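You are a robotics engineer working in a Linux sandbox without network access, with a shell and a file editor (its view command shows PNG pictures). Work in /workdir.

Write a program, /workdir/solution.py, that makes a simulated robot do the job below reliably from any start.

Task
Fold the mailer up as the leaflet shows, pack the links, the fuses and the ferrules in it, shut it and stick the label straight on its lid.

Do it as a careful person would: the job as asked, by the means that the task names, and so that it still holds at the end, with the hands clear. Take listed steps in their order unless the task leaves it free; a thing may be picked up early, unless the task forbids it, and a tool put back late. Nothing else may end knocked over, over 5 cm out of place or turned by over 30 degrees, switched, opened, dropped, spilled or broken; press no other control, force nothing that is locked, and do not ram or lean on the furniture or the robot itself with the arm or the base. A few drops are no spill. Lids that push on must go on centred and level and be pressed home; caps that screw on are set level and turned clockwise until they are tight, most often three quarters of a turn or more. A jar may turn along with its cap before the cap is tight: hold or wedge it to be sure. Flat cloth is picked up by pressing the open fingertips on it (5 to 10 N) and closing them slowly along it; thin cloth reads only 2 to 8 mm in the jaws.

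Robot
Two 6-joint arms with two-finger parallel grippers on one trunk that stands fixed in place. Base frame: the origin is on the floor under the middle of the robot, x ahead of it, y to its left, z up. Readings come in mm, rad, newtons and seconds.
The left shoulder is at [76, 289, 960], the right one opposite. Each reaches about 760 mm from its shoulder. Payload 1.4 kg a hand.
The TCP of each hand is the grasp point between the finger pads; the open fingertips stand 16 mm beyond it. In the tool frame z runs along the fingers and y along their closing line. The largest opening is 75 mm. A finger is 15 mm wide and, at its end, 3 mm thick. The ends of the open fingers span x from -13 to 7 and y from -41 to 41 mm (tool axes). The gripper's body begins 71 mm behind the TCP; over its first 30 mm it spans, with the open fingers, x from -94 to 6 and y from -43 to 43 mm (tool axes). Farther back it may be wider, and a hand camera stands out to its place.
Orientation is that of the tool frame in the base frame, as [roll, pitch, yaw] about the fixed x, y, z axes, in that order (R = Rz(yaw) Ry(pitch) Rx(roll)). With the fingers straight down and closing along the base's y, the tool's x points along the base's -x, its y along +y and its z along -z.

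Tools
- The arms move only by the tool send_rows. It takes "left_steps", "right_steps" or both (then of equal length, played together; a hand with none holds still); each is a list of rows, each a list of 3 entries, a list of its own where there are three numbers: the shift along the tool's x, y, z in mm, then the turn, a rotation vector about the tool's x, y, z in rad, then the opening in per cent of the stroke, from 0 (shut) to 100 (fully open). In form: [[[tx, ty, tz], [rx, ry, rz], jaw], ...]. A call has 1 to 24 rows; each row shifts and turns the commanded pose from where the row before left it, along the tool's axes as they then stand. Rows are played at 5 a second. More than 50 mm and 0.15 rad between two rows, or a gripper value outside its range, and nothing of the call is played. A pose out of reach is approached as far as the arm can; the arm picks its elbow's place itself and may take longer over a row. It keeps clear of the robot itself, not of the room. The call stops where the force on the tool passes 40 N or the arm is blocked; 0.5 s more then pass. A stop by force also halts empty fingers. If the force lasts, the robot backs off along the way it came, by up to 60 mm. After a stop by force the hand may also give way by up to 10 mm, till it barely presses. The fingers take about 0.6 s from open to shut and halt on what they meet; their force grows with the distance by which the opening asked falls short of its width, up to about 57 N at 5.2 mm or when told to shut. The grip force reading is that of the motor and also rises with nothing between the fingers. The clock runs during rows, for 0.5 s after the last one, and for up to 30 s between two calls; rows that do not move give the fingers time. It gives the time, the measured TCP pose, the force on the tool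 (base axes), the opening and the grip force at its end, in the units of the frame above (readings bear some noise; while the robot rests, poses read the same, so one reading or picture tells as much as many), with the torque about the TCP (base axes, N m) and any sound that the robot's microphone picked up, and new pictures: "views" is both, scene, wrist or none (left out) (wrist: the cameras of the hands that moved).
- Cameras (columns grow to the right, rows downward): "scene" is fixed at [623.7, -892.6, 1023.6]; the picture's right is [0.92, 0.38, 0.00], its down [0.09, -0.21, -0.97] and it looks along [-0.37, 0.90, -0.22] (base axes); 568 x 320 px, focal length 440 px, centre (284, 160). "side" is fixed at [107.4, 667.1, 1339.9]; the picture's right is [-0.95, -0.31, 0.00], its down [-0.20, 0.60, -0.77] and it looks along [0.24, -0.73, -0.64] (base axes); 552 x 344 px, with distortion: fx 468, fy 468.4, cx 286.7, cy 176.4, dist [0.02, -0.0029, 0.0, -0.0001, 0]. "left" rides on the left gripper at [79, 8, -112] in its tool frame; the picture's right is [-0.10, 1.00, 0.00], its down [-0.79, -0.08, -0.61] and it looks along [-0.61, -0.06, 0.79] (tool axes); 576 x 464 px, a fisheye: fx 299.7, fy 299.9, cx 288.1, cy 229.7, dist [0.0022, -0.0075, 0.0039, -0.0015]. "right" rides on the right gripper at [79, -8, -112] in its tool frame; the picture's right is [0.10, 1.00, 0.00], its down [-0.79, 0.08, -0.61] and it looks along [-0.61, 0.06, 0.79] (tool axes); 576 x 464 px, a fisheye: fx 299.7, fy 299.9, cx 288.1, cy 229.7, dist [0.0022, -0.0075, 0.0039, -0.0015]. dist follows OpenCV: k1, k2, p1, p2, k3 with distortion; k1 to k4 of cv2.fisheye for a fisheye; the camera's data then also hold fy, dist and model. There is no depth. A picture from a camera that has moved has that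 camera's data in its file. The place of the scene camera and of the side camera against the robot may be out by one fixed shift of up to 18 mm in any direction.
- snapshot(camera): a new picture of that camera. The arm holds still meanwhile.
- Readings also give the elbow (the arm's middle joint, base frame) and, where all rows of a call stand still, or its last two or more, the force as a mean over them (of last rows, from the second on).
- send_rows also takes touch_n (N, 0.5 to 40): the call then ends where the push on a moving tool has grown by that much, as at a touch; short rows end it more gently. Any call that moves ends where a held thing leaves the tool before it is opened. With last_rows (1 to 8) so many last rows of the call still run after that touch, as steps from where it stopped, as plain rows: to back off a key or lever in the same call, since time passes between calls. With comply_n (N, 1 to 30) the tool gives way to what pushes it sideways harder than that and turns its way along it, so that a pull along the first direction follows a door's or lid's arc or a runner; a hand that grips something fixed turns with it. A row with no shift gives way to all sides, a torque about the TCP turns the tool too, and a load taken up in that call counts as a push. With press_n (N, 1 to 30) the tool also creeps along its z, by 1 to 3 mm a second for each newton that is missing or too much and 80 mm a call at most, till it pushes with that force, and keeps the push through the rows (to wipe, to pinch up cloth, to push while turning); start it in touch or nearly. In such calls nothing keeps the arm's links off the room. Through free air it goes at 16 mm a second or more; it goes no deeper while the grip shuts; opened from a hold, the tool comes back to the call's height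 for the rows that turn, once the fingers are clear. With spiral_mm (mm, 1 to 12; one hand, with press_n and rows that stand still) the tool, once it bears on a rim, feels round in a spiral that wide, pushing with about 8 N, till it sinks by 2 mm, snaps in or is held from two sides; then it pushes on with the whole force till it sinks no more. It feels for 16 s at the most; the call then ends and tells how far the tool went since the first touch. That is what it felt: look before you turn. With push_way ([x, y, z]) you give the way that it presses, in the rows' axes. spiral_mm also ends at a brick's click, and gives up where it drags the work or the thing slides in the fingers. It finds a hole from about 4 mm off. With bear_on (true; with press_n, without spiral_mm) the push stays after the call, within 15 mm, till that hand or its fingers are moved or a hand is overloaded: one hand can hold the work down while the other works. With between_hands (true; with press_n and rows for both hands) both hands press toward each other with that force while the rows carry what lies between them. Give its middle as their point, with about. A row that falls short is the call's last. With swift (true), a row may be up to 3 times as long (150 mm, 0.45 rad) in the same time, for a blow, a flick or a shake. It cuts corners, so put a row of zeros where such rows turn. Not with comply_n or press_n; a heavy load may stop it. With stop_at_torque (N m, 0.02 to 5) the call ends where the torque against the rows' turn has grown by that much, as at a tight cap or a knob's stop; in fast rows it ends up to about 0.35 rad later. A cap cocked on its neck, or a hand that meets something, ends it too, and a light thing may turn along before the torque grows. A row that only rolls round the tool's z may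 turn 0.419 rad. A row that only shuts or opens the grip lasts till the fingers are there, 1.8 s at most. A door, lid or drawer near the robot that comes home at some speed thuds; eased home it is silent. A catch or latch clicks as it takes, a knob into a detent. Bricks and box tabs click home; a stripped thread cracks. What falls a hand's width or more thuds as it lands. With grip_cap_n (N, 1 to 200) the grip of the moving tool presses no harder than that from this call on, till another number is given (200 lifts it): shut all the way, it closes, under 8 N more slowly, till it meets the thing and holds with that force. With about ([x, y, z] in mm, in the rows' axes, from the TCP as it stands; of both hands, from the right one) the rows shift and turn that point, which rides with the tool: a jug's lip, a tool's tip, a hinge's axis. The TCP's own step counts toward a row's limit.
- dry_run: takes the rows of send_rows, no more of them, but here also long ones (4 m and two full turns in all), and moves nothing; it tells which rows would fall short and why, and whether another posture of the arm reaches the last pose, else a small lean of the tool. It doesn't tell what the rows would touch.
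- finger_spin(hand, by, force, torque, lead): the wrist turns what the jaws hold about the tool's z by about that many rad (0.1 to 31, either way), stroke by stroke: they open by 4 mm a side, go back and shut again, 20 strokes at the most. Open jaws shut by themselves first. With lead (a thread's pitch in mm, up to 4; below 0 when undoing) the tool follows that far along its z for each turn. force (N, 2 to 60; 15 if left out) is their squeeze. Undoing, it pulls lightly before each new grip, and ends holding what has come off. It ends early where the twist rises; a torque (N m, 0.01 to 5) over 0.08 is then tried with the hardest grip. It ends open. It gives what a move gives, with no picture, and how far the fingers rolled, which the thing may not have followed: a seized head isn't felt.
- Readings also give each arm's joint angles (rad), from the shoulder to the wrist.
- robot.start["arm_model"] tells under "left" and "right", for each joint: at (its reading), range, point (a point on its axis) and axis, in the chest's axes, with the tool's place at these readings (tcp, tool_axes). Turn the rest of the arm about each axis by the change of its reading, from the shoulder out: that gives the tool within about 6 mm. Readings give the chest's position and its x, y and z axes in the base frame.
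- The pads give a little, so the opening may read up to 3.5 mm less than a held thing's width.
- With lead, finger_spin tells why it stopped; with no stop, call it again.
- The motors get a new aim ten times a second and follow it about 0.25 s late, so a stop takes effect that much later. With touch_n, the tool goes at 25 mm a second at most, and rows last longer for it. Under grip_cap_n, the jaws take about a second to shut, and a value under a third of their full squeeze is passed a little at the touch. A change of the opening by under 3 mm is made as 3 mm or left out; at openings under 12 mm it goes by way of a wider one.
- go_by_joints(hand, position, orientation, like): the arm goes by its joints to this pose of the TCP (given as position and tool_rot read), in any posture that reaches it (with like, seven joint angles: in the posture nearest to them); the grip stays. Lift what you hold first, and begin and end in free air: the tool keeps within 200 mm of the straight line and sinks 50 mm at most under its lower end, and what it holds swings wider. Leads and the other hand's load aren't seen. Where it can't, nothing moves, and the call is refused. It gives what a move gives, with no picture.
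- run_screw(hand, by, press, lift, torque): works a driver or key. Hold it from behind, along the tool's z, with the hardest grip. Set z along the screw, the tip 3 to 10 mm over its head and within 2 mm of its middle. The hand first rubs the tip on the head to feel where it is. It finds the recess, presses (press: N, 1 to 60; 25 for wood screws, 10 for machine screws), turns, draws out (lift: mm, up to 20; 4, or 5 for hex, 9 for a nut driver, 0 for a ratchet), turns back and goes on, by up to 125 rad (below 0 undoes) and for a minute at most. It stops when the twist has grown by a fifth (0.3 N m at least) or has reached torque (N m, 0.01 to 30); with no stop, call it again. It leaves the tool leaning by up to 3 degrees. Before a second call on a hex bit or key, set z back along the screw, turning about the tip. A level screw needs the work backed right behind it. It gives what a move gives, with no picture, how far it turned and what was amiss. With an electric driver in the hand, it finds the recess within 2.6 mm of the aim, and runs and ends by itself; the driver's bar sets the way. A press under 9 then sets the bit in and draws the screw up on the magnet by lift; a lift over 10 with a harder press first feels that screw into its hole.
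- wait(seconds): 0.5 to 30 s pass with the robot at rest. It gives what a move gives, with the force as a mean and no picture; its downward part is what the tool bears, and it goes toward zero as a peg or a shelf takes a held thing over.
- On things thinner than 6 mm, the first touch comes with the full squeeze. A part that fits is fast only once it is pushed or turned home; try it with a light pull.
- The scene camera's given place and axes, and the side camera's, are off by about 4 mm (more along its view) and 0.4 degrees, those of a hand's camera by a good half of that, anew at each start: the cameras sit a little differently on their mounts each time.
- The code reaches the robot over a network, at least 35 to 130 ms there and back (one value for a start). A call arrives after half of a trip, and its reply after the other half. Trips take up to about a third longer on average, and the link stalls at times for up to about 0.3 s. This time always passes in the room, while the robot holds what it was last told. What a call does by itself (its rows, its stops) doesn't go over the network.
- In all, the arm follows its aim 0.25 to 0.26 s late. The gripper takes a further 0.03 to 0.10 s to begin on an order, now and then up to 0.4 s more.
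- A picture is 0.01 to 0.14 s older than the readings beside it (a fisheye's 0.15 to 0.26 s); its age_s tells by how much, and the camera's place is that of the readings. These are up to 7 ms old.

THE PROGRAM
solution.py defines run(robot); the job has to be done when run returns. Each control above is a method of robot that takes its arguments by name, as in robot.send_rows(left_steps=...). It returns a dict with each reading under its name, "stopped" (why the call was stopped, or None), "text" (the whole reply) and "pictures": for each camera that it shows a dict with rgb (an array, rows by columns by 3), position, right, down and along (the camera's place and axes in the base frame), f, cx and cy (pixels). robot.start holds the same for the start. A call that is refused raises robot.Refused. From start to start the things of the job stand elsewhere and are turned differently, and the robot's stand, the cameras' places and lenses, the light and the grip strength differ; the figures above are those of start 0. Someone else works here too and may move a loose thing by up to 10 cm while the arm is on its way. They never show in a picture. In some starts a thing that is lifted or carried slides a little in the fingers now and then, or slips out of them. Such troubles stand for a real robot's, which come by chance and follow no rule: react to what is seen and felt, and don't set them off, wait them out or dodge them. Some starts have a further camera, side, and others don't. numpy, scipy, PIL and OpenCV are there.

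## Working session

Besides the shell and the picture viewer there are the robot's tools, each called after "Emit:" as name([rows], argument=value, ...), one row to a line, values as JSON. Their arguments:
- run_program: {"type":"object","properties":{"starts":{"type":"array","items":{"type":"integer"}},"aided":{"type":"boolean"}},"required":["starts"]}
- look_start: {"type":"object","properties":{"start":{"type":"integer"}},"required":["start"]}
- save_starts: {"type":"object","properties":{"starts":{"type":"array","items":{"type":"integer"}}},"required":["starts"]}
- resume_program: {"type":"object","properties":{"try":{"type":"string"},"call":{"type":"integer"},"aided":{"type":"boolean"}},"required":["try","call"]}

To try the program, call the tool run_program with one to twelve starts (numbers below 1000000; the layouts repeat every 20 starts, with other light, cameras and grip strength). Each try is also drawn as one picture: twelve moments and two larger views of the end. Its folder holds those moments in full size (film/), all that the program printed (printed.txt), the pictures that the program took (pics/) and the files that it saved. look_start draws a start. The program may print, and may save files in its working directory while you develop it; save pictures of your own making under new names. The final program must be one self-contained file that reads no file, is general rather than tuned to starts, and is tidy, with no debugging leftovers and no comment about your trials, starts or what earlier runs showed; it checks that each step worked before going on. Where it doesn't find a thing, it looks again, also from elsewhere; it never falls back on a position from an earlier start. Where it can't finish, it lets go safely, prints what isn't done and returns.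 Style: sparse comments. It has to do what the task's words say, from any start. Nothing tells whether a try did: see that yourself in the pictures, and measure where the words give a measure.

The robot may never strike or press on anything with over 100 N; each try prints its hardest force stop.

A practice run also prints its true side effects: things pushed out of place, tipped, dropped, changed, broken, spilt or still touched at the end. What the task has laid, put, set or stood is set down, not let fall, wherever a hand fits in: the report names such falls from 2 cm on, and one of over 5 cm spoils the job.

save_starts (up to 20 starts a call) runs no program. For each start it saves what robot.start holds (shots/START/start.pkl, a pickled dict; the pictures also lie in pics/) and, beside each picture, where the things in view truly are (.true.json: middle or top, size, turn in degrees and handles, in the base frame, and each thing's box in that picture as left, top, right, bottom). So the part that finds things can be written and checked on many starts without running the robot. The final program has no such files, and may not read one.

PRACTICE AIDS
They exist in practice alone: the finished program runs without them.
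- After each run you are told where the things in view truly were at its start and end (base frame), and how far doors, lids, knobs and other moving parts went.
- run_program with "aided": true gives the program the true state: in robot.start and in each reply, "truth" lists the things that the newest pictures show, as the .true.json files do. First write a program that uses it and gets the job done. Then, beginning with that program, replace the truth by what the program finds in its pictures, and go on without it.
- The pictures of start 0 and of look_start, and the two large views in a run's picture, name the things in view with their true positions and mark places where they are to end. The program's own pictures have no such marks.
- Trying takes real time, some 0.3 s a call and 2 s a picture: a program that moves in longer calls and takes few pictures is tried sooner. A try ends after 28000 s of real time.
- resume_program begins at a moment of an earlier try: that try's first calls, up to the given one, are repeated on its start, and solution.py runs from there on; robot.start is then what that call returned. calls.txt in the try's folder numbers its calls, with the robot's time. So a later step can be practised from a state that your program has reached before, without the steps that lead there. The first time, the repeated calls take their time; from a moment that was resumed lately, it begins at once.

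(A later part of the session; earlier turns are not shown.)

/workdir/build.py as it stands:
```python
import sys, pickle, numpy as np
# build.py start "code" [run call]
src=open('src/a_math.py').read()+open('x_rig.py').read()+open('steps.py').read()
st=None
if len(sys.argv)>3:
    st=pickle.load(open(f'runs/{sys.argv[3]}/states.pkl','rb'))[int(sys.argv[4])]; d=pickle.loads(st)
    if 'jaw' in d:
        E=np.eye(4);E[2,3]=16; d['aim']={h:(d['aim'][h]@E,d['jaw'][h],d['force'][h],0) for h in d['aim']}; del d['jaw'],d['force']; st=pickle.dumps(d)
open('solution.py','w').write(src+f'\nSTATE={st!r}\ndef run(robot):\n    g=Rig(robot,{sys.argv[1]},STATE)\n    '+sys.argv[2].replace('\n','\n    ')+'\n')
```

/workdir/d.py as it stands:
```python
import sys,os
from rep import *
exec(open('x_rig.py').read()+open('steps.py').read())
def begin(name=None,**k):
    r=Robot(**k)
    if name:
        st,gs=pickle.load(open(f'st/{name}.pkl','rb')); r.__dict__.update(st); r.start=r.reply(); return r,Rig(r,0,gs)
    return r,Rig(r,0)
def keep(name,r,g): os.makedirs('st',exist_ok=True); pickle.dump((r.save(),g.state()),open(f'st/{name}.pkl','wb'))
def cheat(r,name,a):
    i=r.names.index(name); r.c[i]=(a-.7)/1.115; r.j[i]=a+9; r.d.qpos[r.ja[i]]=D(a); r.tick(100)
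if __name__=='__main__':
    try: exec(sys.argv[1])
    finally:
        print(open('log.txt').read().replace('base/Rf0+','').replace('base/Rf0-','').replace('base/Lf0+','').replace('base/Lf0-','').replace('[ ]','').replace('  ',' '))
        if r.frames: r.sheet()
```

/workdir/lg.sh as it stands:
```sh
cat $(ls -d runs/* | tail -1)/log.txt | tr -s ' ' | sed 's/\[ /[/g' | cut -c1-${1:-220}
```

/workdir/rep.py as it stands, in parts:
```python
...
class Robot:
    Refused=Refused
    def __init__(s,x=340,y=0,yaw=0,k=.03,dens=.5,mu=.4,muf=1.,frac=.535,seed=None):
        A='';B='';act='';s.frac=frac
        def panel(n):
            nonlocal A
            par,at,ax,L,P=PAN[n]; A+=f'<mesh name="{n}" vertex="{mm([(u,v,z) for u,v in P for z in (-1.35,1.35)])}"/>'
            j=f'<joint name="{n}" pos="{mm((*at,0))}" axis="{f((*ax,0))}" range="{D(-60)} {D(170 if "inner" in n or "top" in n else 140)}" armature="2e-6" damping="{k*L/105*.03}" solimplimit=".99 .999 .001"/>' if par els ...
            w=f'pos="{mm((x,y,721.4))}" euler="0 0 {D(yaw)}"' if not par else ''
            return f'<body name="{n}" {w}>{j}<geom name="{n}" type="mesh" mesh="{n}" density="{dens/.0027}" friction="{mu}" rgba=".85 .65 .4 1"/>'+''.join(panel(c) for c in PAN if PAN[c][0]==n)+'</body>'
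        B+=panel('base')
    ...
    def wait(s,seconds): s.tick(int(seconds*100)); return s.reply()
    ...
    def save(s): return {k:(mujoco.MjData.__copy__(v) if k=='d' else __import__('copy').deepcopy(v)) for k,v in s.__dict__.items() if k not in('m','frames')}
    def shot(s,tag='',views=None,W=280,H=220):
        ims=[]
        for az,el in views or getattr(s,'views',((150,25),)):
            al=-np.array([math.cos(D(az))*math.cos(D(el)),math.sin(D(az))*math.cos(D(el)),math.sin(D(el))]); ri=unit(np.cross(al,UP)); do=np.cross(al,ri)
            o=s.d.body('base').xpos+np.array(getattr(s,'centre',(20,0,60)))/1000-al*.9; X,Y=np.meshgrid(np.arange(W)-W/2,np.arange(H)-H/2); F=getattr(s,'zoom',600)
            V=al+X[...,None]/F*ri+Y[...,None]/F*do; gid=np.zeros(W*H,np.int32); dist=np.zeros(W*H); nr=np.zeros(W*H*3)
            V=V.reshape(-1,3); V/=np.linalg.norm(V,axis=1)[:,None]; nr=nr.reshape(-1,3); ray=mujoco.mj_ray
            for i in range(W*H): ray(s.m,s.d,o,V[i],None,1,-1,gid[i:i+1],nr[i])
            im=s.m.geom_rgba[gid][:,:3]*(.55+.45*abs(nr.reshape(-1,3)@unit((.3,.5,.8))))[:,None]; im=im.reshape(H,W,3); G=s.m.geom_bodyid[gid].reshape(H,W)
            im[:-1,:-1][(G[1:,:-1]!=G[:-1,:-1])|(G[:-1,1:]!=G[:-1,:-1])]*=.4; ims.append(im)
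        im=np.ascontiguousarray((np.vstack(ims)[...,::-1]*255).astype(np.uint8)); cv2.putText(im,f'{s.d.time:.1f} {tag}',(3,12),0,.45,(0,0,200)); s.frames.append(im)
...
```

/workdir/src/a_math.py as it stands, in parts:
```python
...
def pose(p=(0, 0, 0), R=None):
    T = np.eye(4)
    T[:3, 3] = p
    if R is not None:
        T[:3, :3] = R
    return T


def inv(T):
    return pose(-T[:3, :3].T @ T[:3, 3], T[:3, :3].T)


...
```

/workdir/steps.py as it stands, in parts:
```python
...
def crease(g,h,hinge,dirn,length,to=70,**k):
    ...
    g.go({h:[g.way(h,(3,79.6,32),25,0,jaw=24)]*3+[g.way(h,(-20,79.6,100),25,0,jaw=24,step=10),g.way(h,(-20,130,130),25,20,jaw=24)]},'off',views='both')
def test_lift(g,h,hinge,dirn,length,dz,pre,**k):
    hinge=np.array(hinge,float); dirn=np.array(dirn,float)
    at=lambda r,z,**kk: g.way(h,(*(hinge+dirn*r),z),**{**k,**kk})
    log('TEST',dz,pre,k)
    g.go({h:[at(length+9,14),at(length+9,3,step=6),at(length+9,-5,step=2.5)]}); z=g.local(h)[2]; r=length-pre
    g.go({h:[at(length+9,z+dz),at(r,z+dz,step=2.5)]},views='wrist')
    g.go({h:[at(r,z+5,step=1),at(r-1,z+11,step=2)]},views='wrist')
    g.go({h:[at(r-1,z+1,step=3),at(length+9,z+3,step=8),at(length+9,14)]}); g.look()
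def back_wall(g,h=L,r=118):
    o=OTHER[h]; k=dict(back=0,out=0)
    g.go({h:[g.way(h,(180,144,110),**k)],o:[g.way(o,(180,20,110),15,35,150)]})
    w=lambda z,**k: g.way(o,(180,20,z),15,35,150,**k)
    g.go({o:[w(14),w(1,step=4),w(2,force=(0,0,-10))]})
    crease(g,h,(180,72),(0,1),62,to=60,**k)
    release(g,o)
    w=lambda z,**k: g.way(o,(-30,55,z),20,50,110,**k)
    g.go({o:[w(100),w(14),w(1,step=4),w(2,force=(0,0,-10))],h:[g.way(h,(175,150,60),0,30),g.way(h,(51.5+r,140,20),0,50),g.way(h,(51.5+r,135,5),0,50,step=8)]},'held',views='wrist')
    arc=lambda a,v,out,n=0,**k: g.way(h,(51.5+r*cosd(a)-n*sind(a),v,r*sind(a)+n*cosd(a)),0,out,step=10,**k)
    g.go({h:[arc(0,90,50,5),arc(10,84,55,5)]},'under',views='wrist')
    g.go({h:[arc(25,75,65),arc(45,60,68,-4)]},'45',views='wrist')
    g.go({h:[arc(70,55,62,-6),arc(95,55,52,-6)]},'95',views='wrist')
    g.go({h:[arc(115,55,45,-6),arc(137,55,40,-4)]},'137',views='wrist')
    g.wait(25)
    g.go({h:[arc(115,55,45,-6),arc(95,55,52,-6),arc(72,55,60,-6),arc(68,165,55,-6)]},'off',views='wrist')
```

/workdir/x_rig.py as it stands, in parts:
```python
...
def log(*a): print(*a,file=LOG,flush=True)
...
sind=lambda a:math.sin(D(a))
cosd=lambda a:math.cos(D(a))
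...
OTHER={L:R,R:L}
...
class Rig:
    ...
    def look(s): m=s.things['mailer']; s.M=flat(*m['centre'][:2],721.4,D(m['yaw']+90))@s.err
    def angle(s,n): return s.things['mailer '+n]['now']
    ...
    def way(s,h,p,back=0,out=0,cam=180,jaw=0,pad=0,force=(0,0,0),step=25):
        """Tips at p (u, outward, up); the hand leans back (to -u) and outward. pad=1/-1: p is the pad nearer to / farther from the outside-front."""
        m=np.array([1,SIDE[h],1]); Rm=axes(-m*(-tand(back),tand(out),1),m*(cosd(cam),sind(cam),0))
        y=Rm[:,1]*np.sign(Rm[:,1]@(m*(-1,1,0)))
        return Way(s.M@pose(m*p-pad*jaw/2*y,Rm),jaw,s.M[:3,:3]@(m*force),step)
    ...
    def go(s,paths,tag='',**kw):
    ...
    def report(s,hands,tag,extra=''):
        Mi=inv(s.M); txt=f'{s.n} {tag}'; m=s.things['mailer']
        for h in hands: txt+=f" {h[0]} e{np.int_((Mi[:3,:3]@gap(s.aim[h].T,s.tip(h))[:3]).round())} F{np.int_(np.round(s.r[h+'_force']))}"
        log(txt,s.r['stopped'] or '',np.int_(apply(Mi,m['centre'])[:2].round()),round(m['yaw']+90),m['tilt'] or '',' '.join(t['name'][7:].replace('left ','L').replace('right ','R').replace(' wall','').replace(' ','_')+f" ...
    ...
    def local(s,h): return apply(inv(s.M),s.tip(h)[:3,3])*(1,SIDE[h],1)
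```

View /workdir/v/a.png

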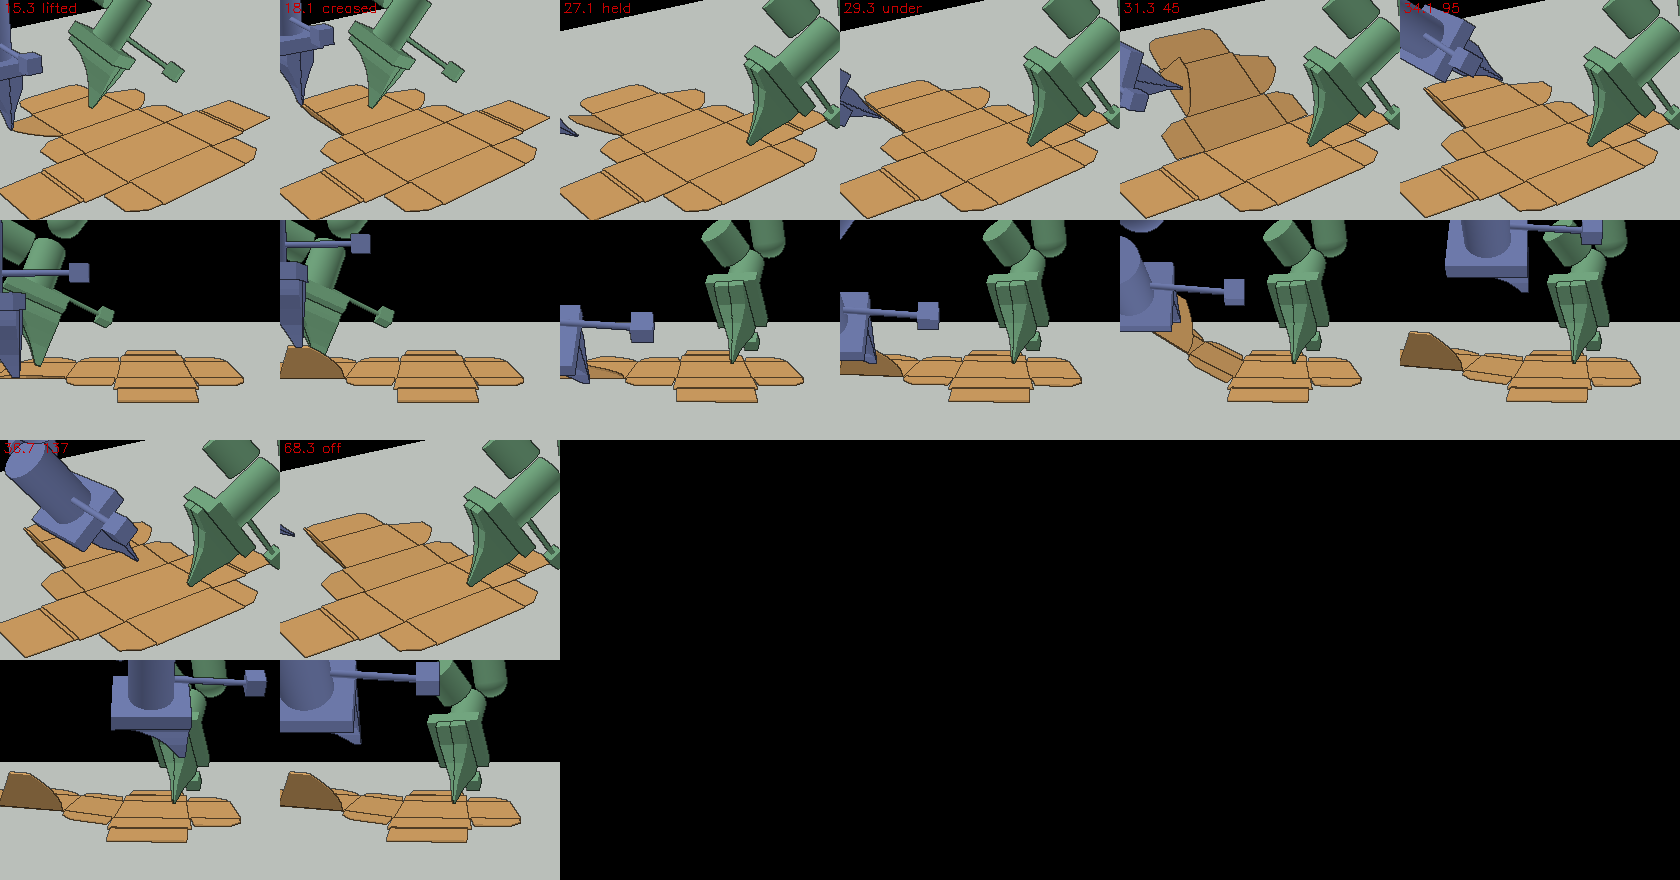

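```bash
cd /workdir && python3 - <<'E'
s=open('steps.py').read()
s=s[:s.index("    w=lambda z,**k: g.way(o,(-30,55,z)")]+'''    w=lambda z,**k: g.way(o,(-30,50,z),15,45,120,**k)
    g.go({o:[w(100),w(14),w(1,step=4),w(2,force=(0,0,-10))],h:[g.way(h,(175,150,60),0,30),g.way(h,(51.5+r,140,20),0,50),g.way(h,(51.5+r,135,5),0,50,step=8)]},'held',views='wrist')
    arc=lambda a,v,out,n=0,**k: g.way(h,(51.5+r*cosd(a)-n*sind(a),v,r*sind(a)+n*cosd(a)),0,out,step=12,**k)
    g.go({h:[arc(0,87,50,4),arc(10,87,55,4)]},'under',views='wrist')
    g.go({h:[arc(25,87,58),arc(45,87,58)]},'45',views='wrist')
    g.go({h:[arc(70,87,55),arc(95,87,50)]},'95',views='wrist')
    g.go({h:[arc(115,87,45),arc(140,87,40)]},'137',views='wrist')
    g.wait(25)
    g.go({h:[arc(115,87,45),arc(95,87,50),arc(72,87,55),arc(62,100,55),arc(62,165,55)]},'off',views='wrist')
'''
open('steps.py','w').write(s)
s=open('rep.py').read()
s=s.replace("W=280,H=220","W=230,H=190").replace("'zoom',600","'zoom',480")
open('rep.py','w').write(s)
E
time python3 d.py "r,g=begin(x=310); r.views=((140,25),); back_wall(g); keep('back',r,g); r.frames=r.frames[2:]" | cut -c1-250 | tail -9
```

```text
7 l e[1 1 1] F[-2 0 -2] [0 0] 0 Llid_wing=23 [lid/Rf0- Llid_wing/Lf0-]
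8 r e[1 2 5] F[ 0 0 -1] [0 0] 0 Llid_wing=23 [lid/Rf0-]
9 held r e[2 2 3] F[-1 -1 8] l e[-1 0 -1] F[-7 0 3] [2 3] 0 Llid_wing=23 [] SLAB0
10 under l e[ 1 2 -2] F[ 7 0 -3] [6 0] -3 Llid_wing=44 [ Llid_wing/Lf1- Llid_wing/Lf2- Llid_wing/Lf0-]
11 45 l e[ 1 2 -3] F[ 7 2 -3] [6 0] -3 back=35 Llid_wing=52 [ Llid_wing/Lf1- Llid_wing/Lf0- Llid_wing/Lf0+]
12 95 l e[ 3 2 -2] F[ 6 1 -2] [ 6 -1] -3 back=80 Llid_wing=68 lid=3 [ Llid_wing/Lf0- Llid_wing/Lf0+]
13 137 l e[-1 0 0] F[ 5 0 -3] [ 6 -1] -3 back=6 Llid_wing=36 lid=-3 [ Llid_wing/Lf0- Llid_wing/Lf0+ Rlid_wing/Rpalm]
15 off l e[0 1 0] F[-6 -2 2] [ 6 -1] -3 back=6 Llid_wing=36 lid=-3 []

real	0m7.984s
user	0m7.986s
sys	0m0.096s
```

View /workdir/v/a.png

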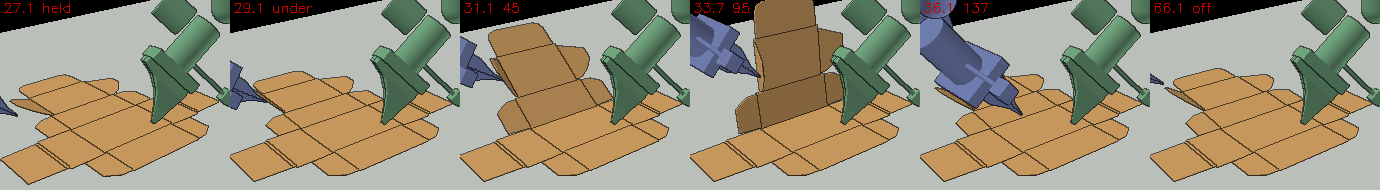

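```bash
cd /workdir && python3 - <<'E'
s=open('steps.py').read()
s=s[:s.index("    w=lambda z,**k: g.way(o,(-30,50,z)")]+'''    w=lambda z,**k: g.way(o,(-10,55,z),0,42,90,jaw=60,**k)
    g.go({o:[w(100),w(14),w(1,step=4),w(2,force=(0,0,-10))],h:[g.way(h,(175,150,60),0,30),g.way(h,(51.5+r,140,20),0,50),g.way(h,(51.5+r,135,5),0,50,step=8)]},'held',views='wrist')
    arc=lambda a,v,out,n=0,**k: g.way(h,(51.5+r*cosd(a)-n*sind(a),v,r*sind(a)+n*cosd(a)),0,out,step=12,**k)
    g.go({h:[arc(0,92,50,4),arc(10,92,55,4)]},'under',views='wrist')
    g.go({h:[arc(25,92,60),arc(45,92,60)]},'45',views='wrist')
    g.go({h:[arc(70,92,60),arc(90,92,55)]},'90',views='both')
    g.go({h:[arc(105,92,55)]},'105',views='both')
    g.wait(10)
    for a in (80,60,40,20): g.go({h:[arc(a,92,58)]},str(a),views='wrist')
    g.go({h:[arc(15,165,55)]},'off',views='both')
'''
s=s.replace("w=lambda z,**k: g.way(o,(180,20,z),15,35,150,**k)","w=lambda z,**k: g.way(o,(175,25,z),20,35,150,**k)").replace("o:[g.way(o,(180,20,110),15,35,150)]","o:[g.way(o,(175,25,110),20,35,150)]")
s=s.replace("o=OTHER[h]; k=dict(back=0,out=0)\n    g.go({h:[g.way(h,(180,144,110)","o=OTHER[h]; k=dict(back=4,out=0)\n    g.go({h:[g.way(h,(175,144,90)").replace("crease(g,h,(180,72)","crease(g,h,(175,72)")
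open('steps.py','w').write(s)
E
python3 d.py "r,g=begin(x=324,y=10,yaw=3); back_wall(g); r.frames=[]" | cut -c1-150; python3 build.py 16 "g.look(); release(g,R); back_wall(g)" 013_start16 2
```

```text
1 l e[-1 0 -2] F[-7 3 -1] r e[-1 1 -2] F[-5 -2 0] [0 0] 3  
2 r e[-1 1 2] F[-2 -1 12] [0 0] 3  [lid/Rf0-]
3 l e[0 0 3] F[0 0 4] [0 0] 3  [lid/Rf0- table/Lf0+ table/Lf0-]
4 l e[ 0 16 2] F[-9 6 3] [0 0] 3  [table/Lf0+ table/Lf0- lid/Rf0- Llid_wing/Lf0-]
5 lifted l e[ 0 16 -1] F[-1 3 -2] [0 0] 3 Llid_wing=10 [table/Lf0- lid/Rf0- Llid_wing/Lf0-]
6 creased l e[ 0 19 6] F[-10  7  3] [0 0] 3 Llid_wing=49 [lid/Rf0- Llid_wing/Lf0-]
7 l e[1 2 1] F[-1 0 -2] [0 0] 3 Llid_wing=22 [lid/Rf0- Llid_wing/Lf0-]
8 r e[1 2 5] F[ 0 0 -1] [0 0] 3 Llid_wing=22 [lid/Rf0-]
9 held r e[-1 1 3] F[ 1 0 11] l e[-1 0 -1] F[-6 -1 3] [1 1] 3 Llid_wing=22 
10 under l e[ 0 2 -2] F[ 7 1 -3] [1 1] 3 back=3 Llid_wing=46 [ Llid_wing/Lf1- Llid_wing/Lf2-]
11 45 l e[ 0 2 -4] F[ 6 2 -3] [1 1] 3 back=34 Llid_wing=47 lid=3 [ Llid_wing/Lf0- Llid_wing/Lf2- Llid_wing/Lf1-]
12 90 l e[ 3 2 -3] F[ 6 2 -2] [1 1] 3 back=79 Llid_wing=51 lid=3 [ Llid_wing/Lf0- Llid_wing/Lf0+]
13 105 l e[ 4 2 -2] F[ 6 2 -3] [1 1] 3 back=92 Llid_wing=54 lid=4 [ Llid_wing/Lf0- lid/Rf5- Llid_wing/Lf0+]
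15 80 l e[ 2 2 -1] F[-5 -1 2] [0 1] 3 back=68 Llid_wing=53 lid=3 [ Llid_wing/Lf0-]
16 60 l e[2 2 0] F[-6 -1 2] [0 0] 3 back=48 Llid_wing=53 [ Llid_wing/Lf0-]
17 40 l e[ 1 2 -1] F[-6 -1 2] [0 0] 3 back=32 Llid_wing=45 [ Llid_wing/Lf0-]
18 20 l e[ 0 1 -1] F[-6 -2 2] [0 0] 3 back=24 Llid_wing=31 lid=-2 [ Llid_wing/Lf0- Llid_wing/Lf2-]
19 off l e[0 2 0] F[-7 -3 3] [0 0] 3 back=24 Llid_wing=26 lid=-2 [ Llid_wing/Lf2-]
```

Emit:
resume_program(try="013_start16", call=2, aided=true)

```text
start 16: the program ran to its end; ended at 60 s after 20 calls; force stops 0; side effects: mb box is still touched; picture: runs/027_start16/film.png
truly, at the start (base frame, mm): mailer middle [324.0, 10.0, 721.0], turned -87.0 degrees; links middle [565.0, -179.0, 737.0], turned -4.0 degrees; mailer inside top [328.0, 10.0, 723.0], turned -87.0 degrees; fuses middle [560.0, -257.0, 737.0], turned -4.0 degrees; ferrules middle [554.0, -334.0, 737.0], turned -4.0 degrees; label middle [441.0, 424.0, 795.0], turned -91.0 degrees; mailer left outer wall middle [318.0, 129.0, 721.0], turned to -0.0 degrees (shut 90.0, open 0.0); mailer left wall top middle [316.0, 168.0, 721.0], turned to -0.0 degrees (shut 90.0, open 0.0); mailer left back ear middle [404.0, 117.0, 721.0], turned to 0.0 degrees (shut 90.0, open 0.0); mailer left front ear middle [233.0, 109.0, 721.0], turned to -0.0 degrees (shut 90.0, open 0.0); mailer left inner wall middle [314.0, 206.0, 721.0], turned to -0.0 degrees (shut 90.0, open 0.0); mailer back wall middle [411.0, 15.0, 721.0], turned to -0.0 degrees (shut 90.0, open 0.0); mailer front wall middle [237.0, 6.0, 721.0], turned to 0.0 degrees (shut 90.0, open 0.0); mailer left lid wing middle [491.0, 117.0, 721.0], turned to 0.0 degrees (shut 90.0, open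 0.0); mailer lid middle [496.0, 19.0, 721.0], turned to -0.0 degrees (shut 90.0, open 0.0); mailer right outer wall middle [330.0, -109.0, 721.0], turned to -0.0 degrees (shut 90.0, open 0.0)
truly, at the end (base frame, mm): mailer middle [325.0, 13.0, 721.0], turned -87.0 degrees; links middle [565.0, -179.0, 737.0], turned -4.0 degrees; mailer inside top [329.0, 13.0, 723.0], turned -87.0 degrees; fuses middle [560.0, -257.0, 737.0], turned -4.0 degrees; ferrules middle [554.0, -334.0, 737.0], turned -4.0 degrees; label middle [441.0, 424.0, 795.0], turned -91.0 degrees; mailer right outer wall middle [331.0, -106.0, 721.0], turned to 0.0 degrees (shut 90.0, open 0.0); mailer left lid wing middle [491.0, 120.0, 722.0], turned to 0.0 degrees (shut 90.0, open 0.0); mailer right front ear middle [245.0, -94.0, 722.0], turned to 0.0 degrees (shut 90.0, open 0.0); mailer right wall top middle [333.0, -145.0, 721.0], turned to -0.0 degrees (shut 90.0, open 0.0); mailer front wall middle [239.0, 9.0, 722.0], turned to 0.0 degrees (shut 90.0, open 0.0); mailer right back ear middle [416.0, -85.0, 722.0], turned to 0.0 degrees (shut 90.0, open 0.0); mailer left back ear middle [405.0, 120.0, 722.0], turned to 0.0 degrees (shut 90.0, open 0.0); mailer back wall middle [412.0, 18.0, 721.0], turned to -0.0 degrees (shut 90.0, open 0.0); mailer right inner wall middle [335.0, -182.0, 721.0], turned to -0.0 degrees (shut 90.0, open 0.0); mailer lid middle [497.0, 22.0, 721.0], turned to -0.0 degrees (shut 90.0, open 0.0)
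truly, parts that move: mailer left outer wall turns from 90 (shut) to 0 (open) degrees: -0 at the start, -0 to -0 on the way, 0 at the end; mailer left wall top turns from 90 (shut) to 0 (open) degrees: -0 at the start, -0 to -0 on the way, -0 at the end; mailer left back ear turns from 90 (shut) to 0 (open) degrees: 0 at the start, 0 to 0 on the way, 0 at the end; mailer left front ear turns from 90 (shut) to 0 (open) degrees: -0 at the start, -0 to -0 on the way, -0 at the end; mailer left inner wall turns from 90 (shut) to 0 (open) degrees: -0 at the start, -0 to -0 on the way, -0 at the end; mailer back wall turns from 90 (shut) to 0 (open) degrees: -0 at the start, -0 to -0 on the way, -0 at the end; mailer front wall turns from 90 (shut) to 0 (open) degrees: 0 at the start, 0 to 0 on the way, 0 at the end; mailer left lid wing turns from 90 (shut) to 0 (open) degrees: 0 at the start, 0 to 5 on the way, 0 at the end
```

```bash
cd /workdir && ./lg.sh 300
```

```text
3 r e[-3 0 1] F[0 0 -1] [0 0] 3 
4 l e[-2 1 2] F[0 -1 1] r e[1 1 1] F[-4 -1 0] [0 0] 3 
5 r e[-1 -1 3] F[2 1 12] [0 1] 3 
6 l e[-1 0 1] F[-2 1 3] [0 1] 3 
7 l e[-1 20 2] F[-5 5 2] [0 1] 3 
8 lifted l e[-1 20 -5] F[0 3 -2] [0 0] 3 Llid_wing=5 
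9 creased l e[2 2 1] F[-8 3 1] [0 0] 3 
10 l e[3 0 0] F[4 -2 0] [0 0] 3 
11 r e[0 0 -1] F[-1 0 -2] [0 0] 3 
12 held r e[-2 0 4] F[-2 -2 13] l e[-1 2 -1] F[-3 1 0] [1 3] 3 
13 under l e[0 2 -2] F[3 -1 -2] [1 3] 3 
14 45 l e[-1 1 -2] F[5 1 -2] [1 3] 3 
15 90 l e[-1 1 -2] F[4 2 -2] [1 3] 3 
16 105 l e[-1 1 -1] F[2 1 -1] [1 3] 3 
18 80 l e[-2 1 -1] F[-3 -1 0] [1 3] 3 
19 60 l e[-1 0 -2] F[-4 -1 1] [1 3] 3 
20 40 l e[-1 2 -2] F[-5 -2 2] [1 3] 3 
21 20 l e[-1 2 -2] F[-4 -1 1] [1 3] 3 
22 off l e[1 -2 0] F[-4 -1 2] [1 3] 3 
```

```bash
cd /workdir && python3 - <<'E'
s=open('steps.py').read()
a=s.index("def test_lift"); b=s.index("def back_wall")
s=s[:a]+'''def test_lift(g,h,hinge,dirn,length,pre,speed,**k):
    hinge=np.array(hinge,float); dirn=np.array(dirn,float)
    at=lambda r,z,**kk: g.way(h,(*(hinge+dirn*r),z),**{**k,**kk})
    g.quiet=True
    g.go({h:[at(length+9,14),at(length+9,3,step=6),at(length+9,-5,step=2.5)]}); z=g.local(h)[2]-k.get('pad',0)*k.get('jaw',0)/2*sind(k.get('back',0)); r=length-pre
    g.go({h:[at(length+9,z-2),at(r,z-2,step=3)]}); p0=g.local(h); F=g.r[h+'_force']
    g.go({h:[at(r,z+10+pre*.4,step=speed)]},views='wrist'); p1=g.local(h)
    log(pre,speed,k,'z0 %.1f'%z,p0.round(1),np.round(F),'->',(p1-p0).round(1),'angle',g.angle('front wall'))
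    g.go({h:[at(r,z+1,step=4),at(length+9,z+3,step=8),at(length+9,14)]}); g.look()
'''+s[b:]
open('steps.py','w').write(s)
s=open('x_rig.py').read()
s=s.replace("        Mi=inv(s.M); txt=","        if getattr(s,'quiet',0) and not extra.strip(): return\n        Mi=inv(s.M); txt=")
open('x_rig.py','w').write(s)
E
python3 build.py 5 "g.go({L:[g.way(L,(-135,0,60),back=0,cam=90)],R:[g.way(R,(10,40,60),0,38,170)]}); g.go({R:[g.way(R,(40,10,110),0,40,135)]}); hold(g,R,40,0,40,135,15)
for pre,sp,b,j in [(14,1,0,0),(14,4,0,0),(24,2,0,0),(18,2,-7,0),(24,2,6,0),(14,2,6,0),(14,2,12,50),(24,2,12,50),(14,2,17,50),(8,2,12,50),(8,2,0,0)]*2: test_lift(g,L,(-51.5,0),(-1,0),71,pre,sp,back=b,cam=90,jaw=j,pad=1)" 011_start5 7
```

```text
(no output)
```

Emit:
resume_program(try="011_start5", call=7, aided=true)

```text
start 5: the program ran to its end; ended at 236 s after 91 calls; force stops 0; side effects: mb box is still touched; picture: runs/028_start5/film.png
truly, at the start (base frame, mm): mailer middle [351.0, 0.0, 721.0], turned -80.0 degrees; links middle [543.0, -144.0, 737.0], turned -4.0 degrees; mailer inside top [355.0, 1.0, 723.0], turned -80.0 degrees; fuses middle [537.0, -222.0, 737.0], turned -4.0 degrees; ferrules middle [531.0, -300.0, 737.0], turned -4.0 degrees; label middle [442.0, 405.0, 795.0], turned -91.0 degrees; mailer left front ear middle [249.0, 86.0, 721.0], turned to -0.0 degrees (shut 90.0, open 0.0); mailer left outer wall middle [330.0, 117.0, 721.0], turned to -0.0 degrees (shut 90.0, open 0.0); mailer front wall middle [266.0, -15.0, 721.0], turned to 0.0 degrees (shut 90.0, open 0.0); mailer left wall top middle [323.0, 156.0, 721.0], turned to -0.0 degrees (shut 90.0, open 0.0); mailer left inner wall middle [317.0, 193.0, 721.0], turned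 to -0.0 degrees (shut 90.0, open 0.0); mailer left back ear middle [417.0, 117.0, 721.0], turned to 0.0 degrees (shut 90.0, open 0.0); mailer back wall middle [437.0, 16.0, 721.0], turned to -0.0 degrees (shut 90.0, open 0.0); mailer right front ear middle [285.0, -116.0, 721.0], turned to -0.0 degrees (shut 90.0, open 0.0); mailer right outer wall middle [372.0, -117.0, 721.0], turned to -0.0 degrees (shut 90.0, open 0.0); mailer left lid wing middle [503.0, 127.0, 721.0], turned to 0.0 degrees (shut 90.0, open 0.0)
truly, at the end (base frame, mm): mailer middle [379.0, 18.0, 721.0], turned -83.0 degrees; links middle [543.0, -144.0, 737.0], turned -4.0 degrees; mailer inside top [383.0, 19.0, 723.0], turned -83.0 degrees; fuses middle [537.0, -222.0, 737.0], turned -4.0 degrees; ferrules middle [531.0, -300.0, 737.0], turned -4.0 degrees; label middle [442.0, 405.0, 795.0], turned -91.0 degrees; mailer back wall middle [465.0, 29.0, 722.0], turned to 0.0 degrees (shut 90.0, open 0.0); mailer front wall middle [293.0, 7.0, 722.0], turned to 0.6 degrees (shut 90.0, open 0.0); mailer right back ear middle [477.0, -73.0, 722.0], turned to 0.0 degrees (shut 90.0, open 0.0); mailer left front ear middle [281.0, 109.0, 722.0], turned to 0.0 degrees (shut 90.0, open 0.0); mailer right outer wall middle [394.0, -100.0, 721.0], turned to 0.0 degrees (shut 90.0, open 0.0); mailer right front ear middle [307.0, -95.0, 722.0], turned to 0.0 degrees (shut 90.0, open 0.0); mailer left back ear middle [450.0, 131.0, 722.0], turned to 0.0 degrees (shut 90.0, open 0.0); mailer lid middle [550.0, 41.0, 722.0], turned to -0.0 degrees (shut 90.0, open 0.0); mailer left outer wall middle [363.0, 136.0, 721.0], turned to 0.0 degrees (shut 90.0, open 0.0); mailer right wall top middle [399.0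, -138.0, 722.0], turned to -0.0 degrees (shut 90.0, open 0.0)
truly, parts that move: mailer left front ear turns from 90 (shut) to 0 (open) degrees: -0 at the start, -0 to -0 on the way, 0 at the end; mailer left outer wall turns from 90 (shut) to 0 (open) degrees: -0 at the start, -0 to -0 on the way, 0 at the end; mailer front wall turns from 90 (shut) to 0 (open) degrees: 0 at the start, 0 to 9.7 on the way, 0.6 at the end; mailer left wall top turns from 90 (shut) to 0 (open) degrees: -0 at the start, -0 to -0 on the way, -0 at the end; mailer left inner wall turns from 90 (shut) to 0 (open) degrees: -0 at the start, -0 to -0 on the way, -0 at the end; mailer left back ear turns from 90 (shut) to 0 (open) degrees: 0 at the start, 0 to 0 on the way, 0 at the end; mailer back wall turns from 90 (shut) to 0 (open) degrees: -0 at the start, -0 to 0.2 on the way, 0 at the end; mailer right front ear turns from 90 (shut) to 0 (open) degrees: -0 at the start, -0 to -0 on the way, 0 at the end
```

```bash
cd /workdir && ./lg.sh 300 | sed "s/'cam': 90, //; s/, 'pad': 1//; s/'//g"
```

```text
8 l e[-1 1 0] F[0 2 0] r e[-2 -1 -2] F[0 1 0] [0 0] 8 
9 r e[1 -1 1] F[-2 -2 0] [0 0] 8 
10 r e[-3 -3 -2] F[-1 1 15] [0 0] 8 
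14 1 {back: 0, jaw: 0} z0 -0.6 [-126.1 1.5 -0.5] [-5. 2. 1.] -> [13.7 1.1 16. ] angle 0.1
14 4 {back: 0, jaw: 0} z0 -0.4 [-126. 2.7 0.5] [-5. 1. 2.] -> [14.4 -1.1 16.6] angle 0.3
24 2 {back: 0, jaw: 0} z0 -0.5 [-125.1 3.3 0.6] [-7. 2. 3.] -> [1.9 0.1 14.1] angle 9.7
18 2 {back: -7, jaw: 0} z0 -0.8 [-126.7 1.7 -0.3] [-6. 0. -0.] -> [19.3 -0.7 18.2] angle -0.0
24 2 {back: 6, jaw: 0} z0 0.0 [-126. 2.2 0.4] [-7. 2. 4.] -> [23.9 -1.5 19.7] angle 0.3
14 2 {back: 6, jaw: 0} z0 0.1 [-126.5 1.8 0.7] [-5. 2. 3.] -> [14.9 -3. 15.7] angle 0.8
14 2 {back: 12, jaw: 50} z0 0.5 [-99.6 0. 4.4] [-5. 2. 3.] -> [11.6 -1.6 16.9] angle 0.8
24 2 {back: 12, jaw: 50} z0 0.8 [-98.3 3. 3.7] [-6. 0. 1.] -> [19.9 -1.9 23.5] angle 0.0
14 2 {back: 17, jaw: 50} z0 1.3 [-98.7 -0.4 9.8] [-6. 3. 3.] -> [12.2 -1.6 15.3] angle -0.0
8 2 {back: 12, jaw: 50} z0 0.6 [-100.1 -0.7 5.1] [-4. 2. 2.] -> [6.3 -1.9 15. ] angle 0.9
8 2 {back: 0, jaw: 0} z0 -0.4 [-126.7 -1.1 0.8] [-4. 0. 2.] -> [8.3 -1. 13.9] angle 0.7
14 1 {back: 0, jaw: 0} z0 -0.3 [-126.2 -1.1 1. ] [-5. 2. 0.] -> [14.8 -1.1 17.6] angle 0.3
14 4 {back: 0, jaw: 0} z0 -0.4 [-125.9 4.4 1.8] [-5. 2. 1.] -> [13.6 -6.4 15.8] angle -0.0
24 2 {back: 0, jaw: 0} z0 -0.3 [-125.5 2.4 1.1] [-7. 1. 2.] -> [22.6 -4. 22.5] angle 0.0
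18 2 {back: -7, jaw: 0} z0 -0.9 [-109. 0.8 2.2] [-2. 1. 1.] -> [4. -1.4 16.8] angle -0.0
24 2 {back: 6, jaw: 0} z0 0.4 [-103.2 -1.2 3.1] [-1. 2. 1.] -> [3.7 -1.2 20. ] angle -0.0
14 2 {back: 6, jaw: 0} z0 0.3 [-113.9 -1.1 3.3] [-2. 2. 1.] -> [3.8 -0.4 15.3] angle -0.0
14 2 {back: 12, jaw: 50} z0 0.8 [-87.1 -0.9 8.8] [-2. 3. 2.] -> [1.4 -0.6 16.6] angle -0.0
24 2 {back: 12, jaw: 50} z0 0.9 [-77.3 -0.2 8.4] [-2. 2. 2.] -> [1.9 -1.4 20.3] angle -0.0
14 2 {back: 17, jaw: 50} z0 1.5 [-85.8 -0.4 12. ] [-2. 2. 0.] -> [1.2 -1.2 15.8] angle -0.0
8 2 {back: 12, jaw: 50} z0 0.8 [-99.8 -0.4 5.8] [-3. 2. 0.] -> [7.1 -2.9 16.3] angle 1.3
8 2 {back: 0, jaw: 0} z0 -0.2 [-126.6 -0. 1.5] [-3. 3. 1.] -> [8.9 -4.1 15.3] angle 0.9
```

```bash
cd /workdir && python3 - <<'E'
s=open('steps.py').read()
a=s.index("def test_lift"); b=s.index("def back_wall")
s=s[:a]+'''def test_lift(g,h,hinge,dirn,length,pre,dz,**k):
    hinge=np.array(hinge,float); dirn=np.array(dirn,float)
    at=lambda r,z,**kk: g.way(h,(*(hinge+dirn*r),z),**{**k,**kk})
    g.quiet=True
    g.go({h:[at(length+8,14),at(length+8,3,step=6),at(length+8,dz,step=2.5)]}); z=g.local(h)[2]; r=length-pre
    g.go({h:[at(r,dz,step=3)]}); p0=g.local(h); F=g.r[h+'_force']; txt=''
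    for zz in (2,6,10,14,18):
        g.go({h:[at(r,zz,step=2)]},views='wrist'); p1=g.local(h)-p0; txt+=' | %.1f %.1f %.1f'%(p1[0],p1[2],g.angle('front wall')*1.24)
        if p1[0]>5: break
    log(pre,dz,k['back'],k['jaw'],'z0 %.1f'%z,p0.round(1),np.round(F),txt)
    g.go({h:[at(r,1,step=4),at(length+8,3,step=8),at(length+8,14)]}); g.look()
'''+s[b:]
open('steps.py','w').write(s)
E
python3 build.py 5 "for pre,dz,b,j in [(14,-8,0,0),(24,-8,0,0),(14,-8,8,0),(24,-8,8,0),(14,-8,-6,0),(14,-8,12,50),(24,-8,12,50),(8,-8,0,0),(36,-8,3,0),(20,-14,0,0),(20,-14,12,50)]: test_lift(g,L,(-51.5,0),(-1,0),71,pre,dz,back=b,cam=90,jaw=j,pad=1)" 028_start5 10
```

```text
(no output)
```

Emit:
resume_program(try="028_start5", call=10, aided=true)

```text
start 5: the program ran to its end; ended at 157 s after 71 calls; force stops 0; side effects: mb box is still touched; picture: runs/029_start5/film.png
truly, at the start (base frame, mm): mailer middle [351.0, 0.0, 721.0], turned -80.0 degrees; links middle [543.0, -144.0, 737.0], turned -4.0 degrees; mailer inside top [355.0, 1.0, 723.0], turned -80.0 degrees; fuses middle [537.0, -222.0, 737.0], turned -4.0 degrees; ferrules middle [531.0, -300.0, 737.0], turned -4.0 degrees; label middle [442.0, 405.0, 795.0], turned -91.0 degrees; mailer left front ear middle [249.0, 86.0, 721.0], turned to -0.0 degrees (shut 90.0, open 0.0); mailer left outer wall middle [330.0, 117.0, 721.0], turned to -0.0 degrees (shut 90.0, open 0.0); mailer front wall middle [266.0, -15.0, 721.0], turned to 0.0 degrees (shut 90.0, open 0.0); mailer left wall top middle [323.0, 156.0, 721.0], turned to -0.0 degrees (shut 90.0, open 0.0); mailer left inner wall middle [317.0, 193.0, 721.0], turned to -0.0 degrees (shut 90.0, open 0.0); mailer left back ear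 middle [417.0, 117.0, 721.0], turned to 0.0 degrees (shut 90.0, open 0.0); mailer back wall middle [437.0, 16.0, 721.0], turned to -0.0 degrees (shut 90.0, open 0.0); mailer right front ear middle [285.0, -116.0, 721.0], turned to -0.0 degrees (shut 90.0, open 0.0); mailer right outer wall middle [372.0, -117.0, 721.0], turned to -0.0 degrees (shut 90.0, open 0.0); mailer left lid wing middle [503.0, 127.0, 721.0], turned to 0.0 degrees (shut 90.0, open 0.0)
truly, at the end (base frame, mm): mailer middle [381.0, 19.0, 721.0], turned -83.0 degrees; links middle [543.0, -144.0, 737.0], turned -4.0 degrees; mailer inside top [385.0, 19.0, 723.0], turned -83.0 degrees; fuses middle [537.0, -222.0, 737.0], turned -4.0 degrees; ferrules middle [531.0, -300.0, 737.0], turned -4.0 degrees; label middle [442.0, 405.0, 795.0], turned -91.0 degrees; mailer front wall middle [295.0, 9.0, 722.0], turned to 0.1 degrees (shut 90.0, open 0.0); mailer back wall middle [468.0, 29.0, 721.0], turned to -0.0 degrees (shut 90.0, open 0.0); mailer left front ear middle [284.0, 111.0, 722.0], turned to 0.0 degrees (shut 90.0, open 0.0); mailer right back ear middle [478.0, -73.0, 722.0], turned to 0.0 degrees (shut 90.0, open 0.0); mailer right outer wall middle [395.0, -99.0, 722.0], turned to 0.0 degrees (shut 90.0, open 0.0); mailer right front ear middle [308.0, -93.0, 722.0], turned to 0.0 degrees (shut 90.0, open 0.0); mailer left back ear middle [454.0, 131.0, 722.0], turned to 0.0 degrees (shut 90.0, open 0.0); mailer lid middle [552.0, 39.0, 722.0], turned to 0.0 degrees (shut 90.0, open 0.0); mailer left outer wall middle [367.0, 137.0, 722.0], turned to 0.0 degrees (shut 90.0, open 0.0); mailer right wall top middle [400.0, -138.0, 722.0], turned to -0.0 degrees (shut 90.0, open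 0.0)
truly, parts that move: mailer left front ear turns from 90 (shut) to 0 (open) degrees: -0 at the start, -0 to -0 on the way, 0 at the end; mailer left outer wall turns from 90 (shut) to 0 (open) degrees: -0 at the start, -0 to -0 on the way, 0 at the end; mailer front wall turns from 90 (shut) to 0 (open) degrees: 0 at the start, 0 to 9.7 on the way, 0.1 at the end; mailer left wall top turns from 90 (shut) to 0 (open) degrees: -0 at the start, -0 to -0 on the way, -0 at the end; mailer left inner wall turns from 90 (shut) to 0 (open) degrees: -0 at the start, -0 to -0 on the way, -0 at the end; mailer left back ear turns from 90 (shut) to 0 (open) degrees: 0 at the start, 0 to 0 on the way, 0 at the end; mailer back wall turns from 90 (shut) to 0 (open) degrees: -0 at the start, -0 to 0.1 on the way, -0 at the end; mailer right front ear turns from 90 (shut) to 0 (open) degrees: -0 at the start, -0 to -0 on the way, 0 at the end
```

```bash
cd /workdir && ./lg.sh 300
```

```text
14 -8 0 0 z0 -0.6 [-126.4 3.7 -0.5] [-5. 1. 5.] | 1.1 1.8 1.1 | 0.8 3.6 2.6 | 1.1 6.2 5.1 | 1.8 10.5 9.1 | 16.4 19.7 0.0
24 -8 0 0 z0 -0.9 [-125.5 5.9 -0.9] [-6. 1. 5.] | 0.5 2.1 1.0 | 0.9 3.7 2.2 | 1.2 7.0 5.2 | 1.6 11.1 9.2 | 2.1 14.2 12.0
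14 -8 8 0 z0 0.1 [-127.5 3.3 -0.4] [-6. 1. 7.] | 1.4 1.4 0.4 | 1.6 3.3 2.1 | 2.0 6.7 4.6 | 15.3 13.9 1.1
24 -8 8 0 z0 0.2 [-126.2 5.1 -0.2] [-7. 1. 6.] | 1.0 1.4 0.0 | 0.9 3.3 2.1 | 1.0 6.1 4.6 | 1.8 8.9 7.4 | 22.0 19.3 0.4
14 -8 -6 0 z0 -1.0 [-127. 5.9 -1.1] [-6. 1. 4.] | 0.9 3.6 2.1 | 1.2 6.4 4.8 | 14.1 12.1 1.2
14 -8 12 50 z0 5.4 [-105.2 6.5 3.8] [-6. 2. 6.] | 6.4 1.8 0.4
24 -8 12 50 z0 5.7 [-98.5 5.5 2.8] [-6. 1. 6.] | 0.5 1.2 0.0 | 0.8 3.5 2.1 | 0.7 5.8 4.1 | 1.0 9.4 7.7 | 16.7 18.2 0.1
8 -8 0 0 z0 -0.9 [-130.2 3.6 -0.8] [-4. 2. 4.] | 3.9 2.0 0.6 | 4.3 4.7 2.7 | 9.4 11.1 1.2
36 -8 3 0 z0 -0.5 [-125.1 6.3 -1. ] [-10. 0. 7.] | 0.6 2.3 1.1 | 1.9 3.3 2.0 | 2.7 6.7 4.8 | 2.8 10.1 8.3 | 3.3 13.5 11.7
20 -14 0 0 z0 -1.2 [-130.3 5. -1.3] [-6. 0. 8.] | 5.1 2.0 0.5
20 -14 12 50 z0 5.3 [-103.1 6.2 2.3] [-6. 2. 11.] | 5.3 2.3 0.1
```

```bash
cd /workdir
python3 - <<'E'
s=open('rep.py').read()
s=s.replace("k=.03,dens=.5,mu=.4,muf=1.","k=.11,dens=.5,mu=.4,muf=.75").replace('damping="{k*L/105*.03}"','damping="{k*L/105*.02}"')
open('rep.py','w').write(s)
E
cp steps.py steps_old.py; cat > steps.py <<'E'
def hold(g,h,u,v,back=0,out=40,cam=90,jaw=0,press=15,top=110):
    w=lambda z,**k: g.way(h,(u,v,z),back,out,cam,jaw,**k)
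    g.go({h:[w(top),w(12),w(1,step=4),w(2,force=(0,0,-press))]},'held')
def release(g,h,up=110):
    A=g.aim[h]; g.go({h:[A._replace(force=A.force*0,step=5),A._replace(T=pose((0,0,up))@A.T,force=A.force*0,step=20)]})
def crease(g,h,hinge,dirn,length,to=55,P=10,**k):
    "hinge (u,v), dirn: unit (u,v) from hinge to edge"
    hinge=np.array(hinge,float); dirn=np.array(dirn,float)
    at=lambda r,z,f=0,fz=0,**kk: g.way(h,(*(hinge+dirn*r),z),force=(*(-dirn*f),fz),**{**k,**kk})
    g.go({h:[at(length+9,30),at(length+9,5,step=10),at(length+9,-1.4,step=2.5),at(length+9,-1.4,0,-4)]})
    g.go({h:[at(length+3,-1.4,3,-4,step=2),at(length+2,-1.4,P*.6,-4)]+[at(length+2,-1.4,P*f,-4) for f in (.8,1)]},'pinned')
    arc=lambda a,p,**kk: at((length+2)*cosd(a)+1.4*sind(a),(length+2)*sind(a)-1.4,p*cosd(a),-p*sind(a),**kk)
    g.go({h:[at(length+2,-1.4,P,0),arc(12,P,step=3),arc(20,P,step=4)]},'lifted',views='wrist')
    g.go({h:[arc(a,p,step=5) for a,p in zip(np.linspace(20,to,4)[1:],(P*.9,P*.8,P*.7))]},'creased',views='wrist')
    g.go({h:[arc(to,0),at(length*cosd(to)+12,length*sind(to)+22,step=8)]})
def back_wall(g,h=L,r=118):
    o=OTHER[h]; k=dict(back=0,out=2)
    g.go({h:[g.way(h,(175,144,90),**k)],o:[g.way(o,(175,25,110),20,35,150)]})
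    hold(g,o,175,25,20,35,150)
    crease(g,h,(175,72),(0,1),62,**k)
    release(g,o); hold(g,o,-10,55,0,42,90,60)
    g.go({h:[g.way(h,(175,150,60),0,30),g.way(h,(51.5+r,140,20),0,50),g.way(h,(51.5+r,135,5),0,50,step=8)]},'out',views='wrist')
    arc=lambda a,v,out,n=0,f=0,**k: g.way(h,(51.5+r*cosd(a)-n*sind(a),v,r*sind(a)+n*cosd(a)),0,out,step=12,force=(-f*sind(a),0,f*cosd(a)),**k)
    g.go({h:[arc(0,92,50,4),arc(10,92,55,4,1.5)]},'under',views='wrist')
    g.go({h:[arc(a,92,60,0,1.5) for a in (25,45,65,85)]},'85',views='wrist')
    g.go({h:[arc(a,92,60) for a in (60,40,22)]+[arc(20,50,62)]},'rest',views='wrist')
    release(g,o,40); hold(g,o,0,150,0,42,90,70,top=40)
    g.go({h:[arc(a,50,out,-4,f) for a,out,f in ((40,62,0),(60,60,1),(80,55,1.5),(100,50,1.5))]},'100',views='wrist')
    g.go({h:[arc(a,50,45,-4,f) for a,f in ((120,1.5),(139,1.8))]},'140',views='wrist')
    g.wait(20)
    g.go({h:[arc(a,50,55,-4) for a in (120,100,80,62)]+[arc(60,165,55)]},'off',views='both')
E
time python3 d.py "r,g=begin(x=324,y=10,yaw=3); r.views=((140,25),); back_wall(g); keep('back',r,g); r.frames=r.frames[3:]" | cut -c1-200
```

```text
1 l e[-1 0 -3] F[-8 3 -1] r e[-1 1 -2] F[-5 -2 0] [0 0] 3  
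2 held r e[-1 1 2] F[-2 -1 17] [0 0] 3  [lid/Rf0-]
3 l e[0 0 0] F[1 0 6] [0 0] 3  [lid/Rf0- table/Lf0+]
4 pinned l e[0 0 0] F[-10 13  6] [0 0] 3  [table/Lf0+ lid/Rf0- Llid_wing/Lf0-]
5 lifted l e[ 0 -9 -9] F[-1 9 -2] [-1 -9] 3 Llid_wing=11 [table/Lf0+ lid/Rf0- Llid_wing/Lf0-]
6 creased l e[ -5 -23 -15] F[-11  4  1] [-1 -9] 2 Llid_wing=12 [lid/Rf0- Llid_wing/Lf0-]
7 l e[ 0 -2 1] F[-1 0 -2] [-1 -9] 2 Llid_wing=12 [lid/Rf0-]
8 r e[1 1 4] F[ 0 0 -1] [-1 -9] 3 Llid_wing=12 [lid/Rf0-]
9 held r e[-1 1 3] F[ 1 0 16] [-1 -8] 3 Llid_wing=12 
10 out l e[-1 0 -1] F[-6 -1 3] [-1 -8] 3 Llid_wing=12 
11 under l e[3 0 8] F[ 6 1 -2] [ 1 -13] 0 Llid_wing=12 [ Llid_wing/Lf0- Llid_wing/Lf1- Llid_wing/Lf0+]
12 85 l e[-8 -1 0] F[ 5 2 -2] [ 1 -13] 0 Llid_wing=12 
13 rest l e[-1 -2 0] F[1 1 2] [ 1 -13] 0 Llid_wing=12 
14 r e[1 1 2] F[ 0 0 -3] [ 1 -12] 0 Llid_wing=12 
15 held r e[ 1 -2 2] F[ 1 -1 17] [ 1 -11] 0 Llid_wing=12 [Router/Rf0- Router/Rf0+]
16 100 l e[-10  0 -2] F[ 6 0 -2] [ 2 -9] 0 Llid_wing=12 [Router/Rf0+ Router/Rf0- Rwall_top/Rf0+]
17 140 l e[-9 4 -4] F[1 1 3] [ 1 -7] 0 Llid_wing=12 [Router/Rf0+ Router/Rf0- Rwall_top/Rf0+]
20 off l e[1 1 0] F[-6 -2 2] [-2 -3] 2 Llid_wing=12 [Router/Rf0- Rwall_top/Rf0+ Rwall_top/Rf0-][Router/Rf0- Rwall_top/Rf0+ Rwall_top/Rf0-]

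real	0m20.:00s
user	0m20.690s
sys	0m0.147s
```

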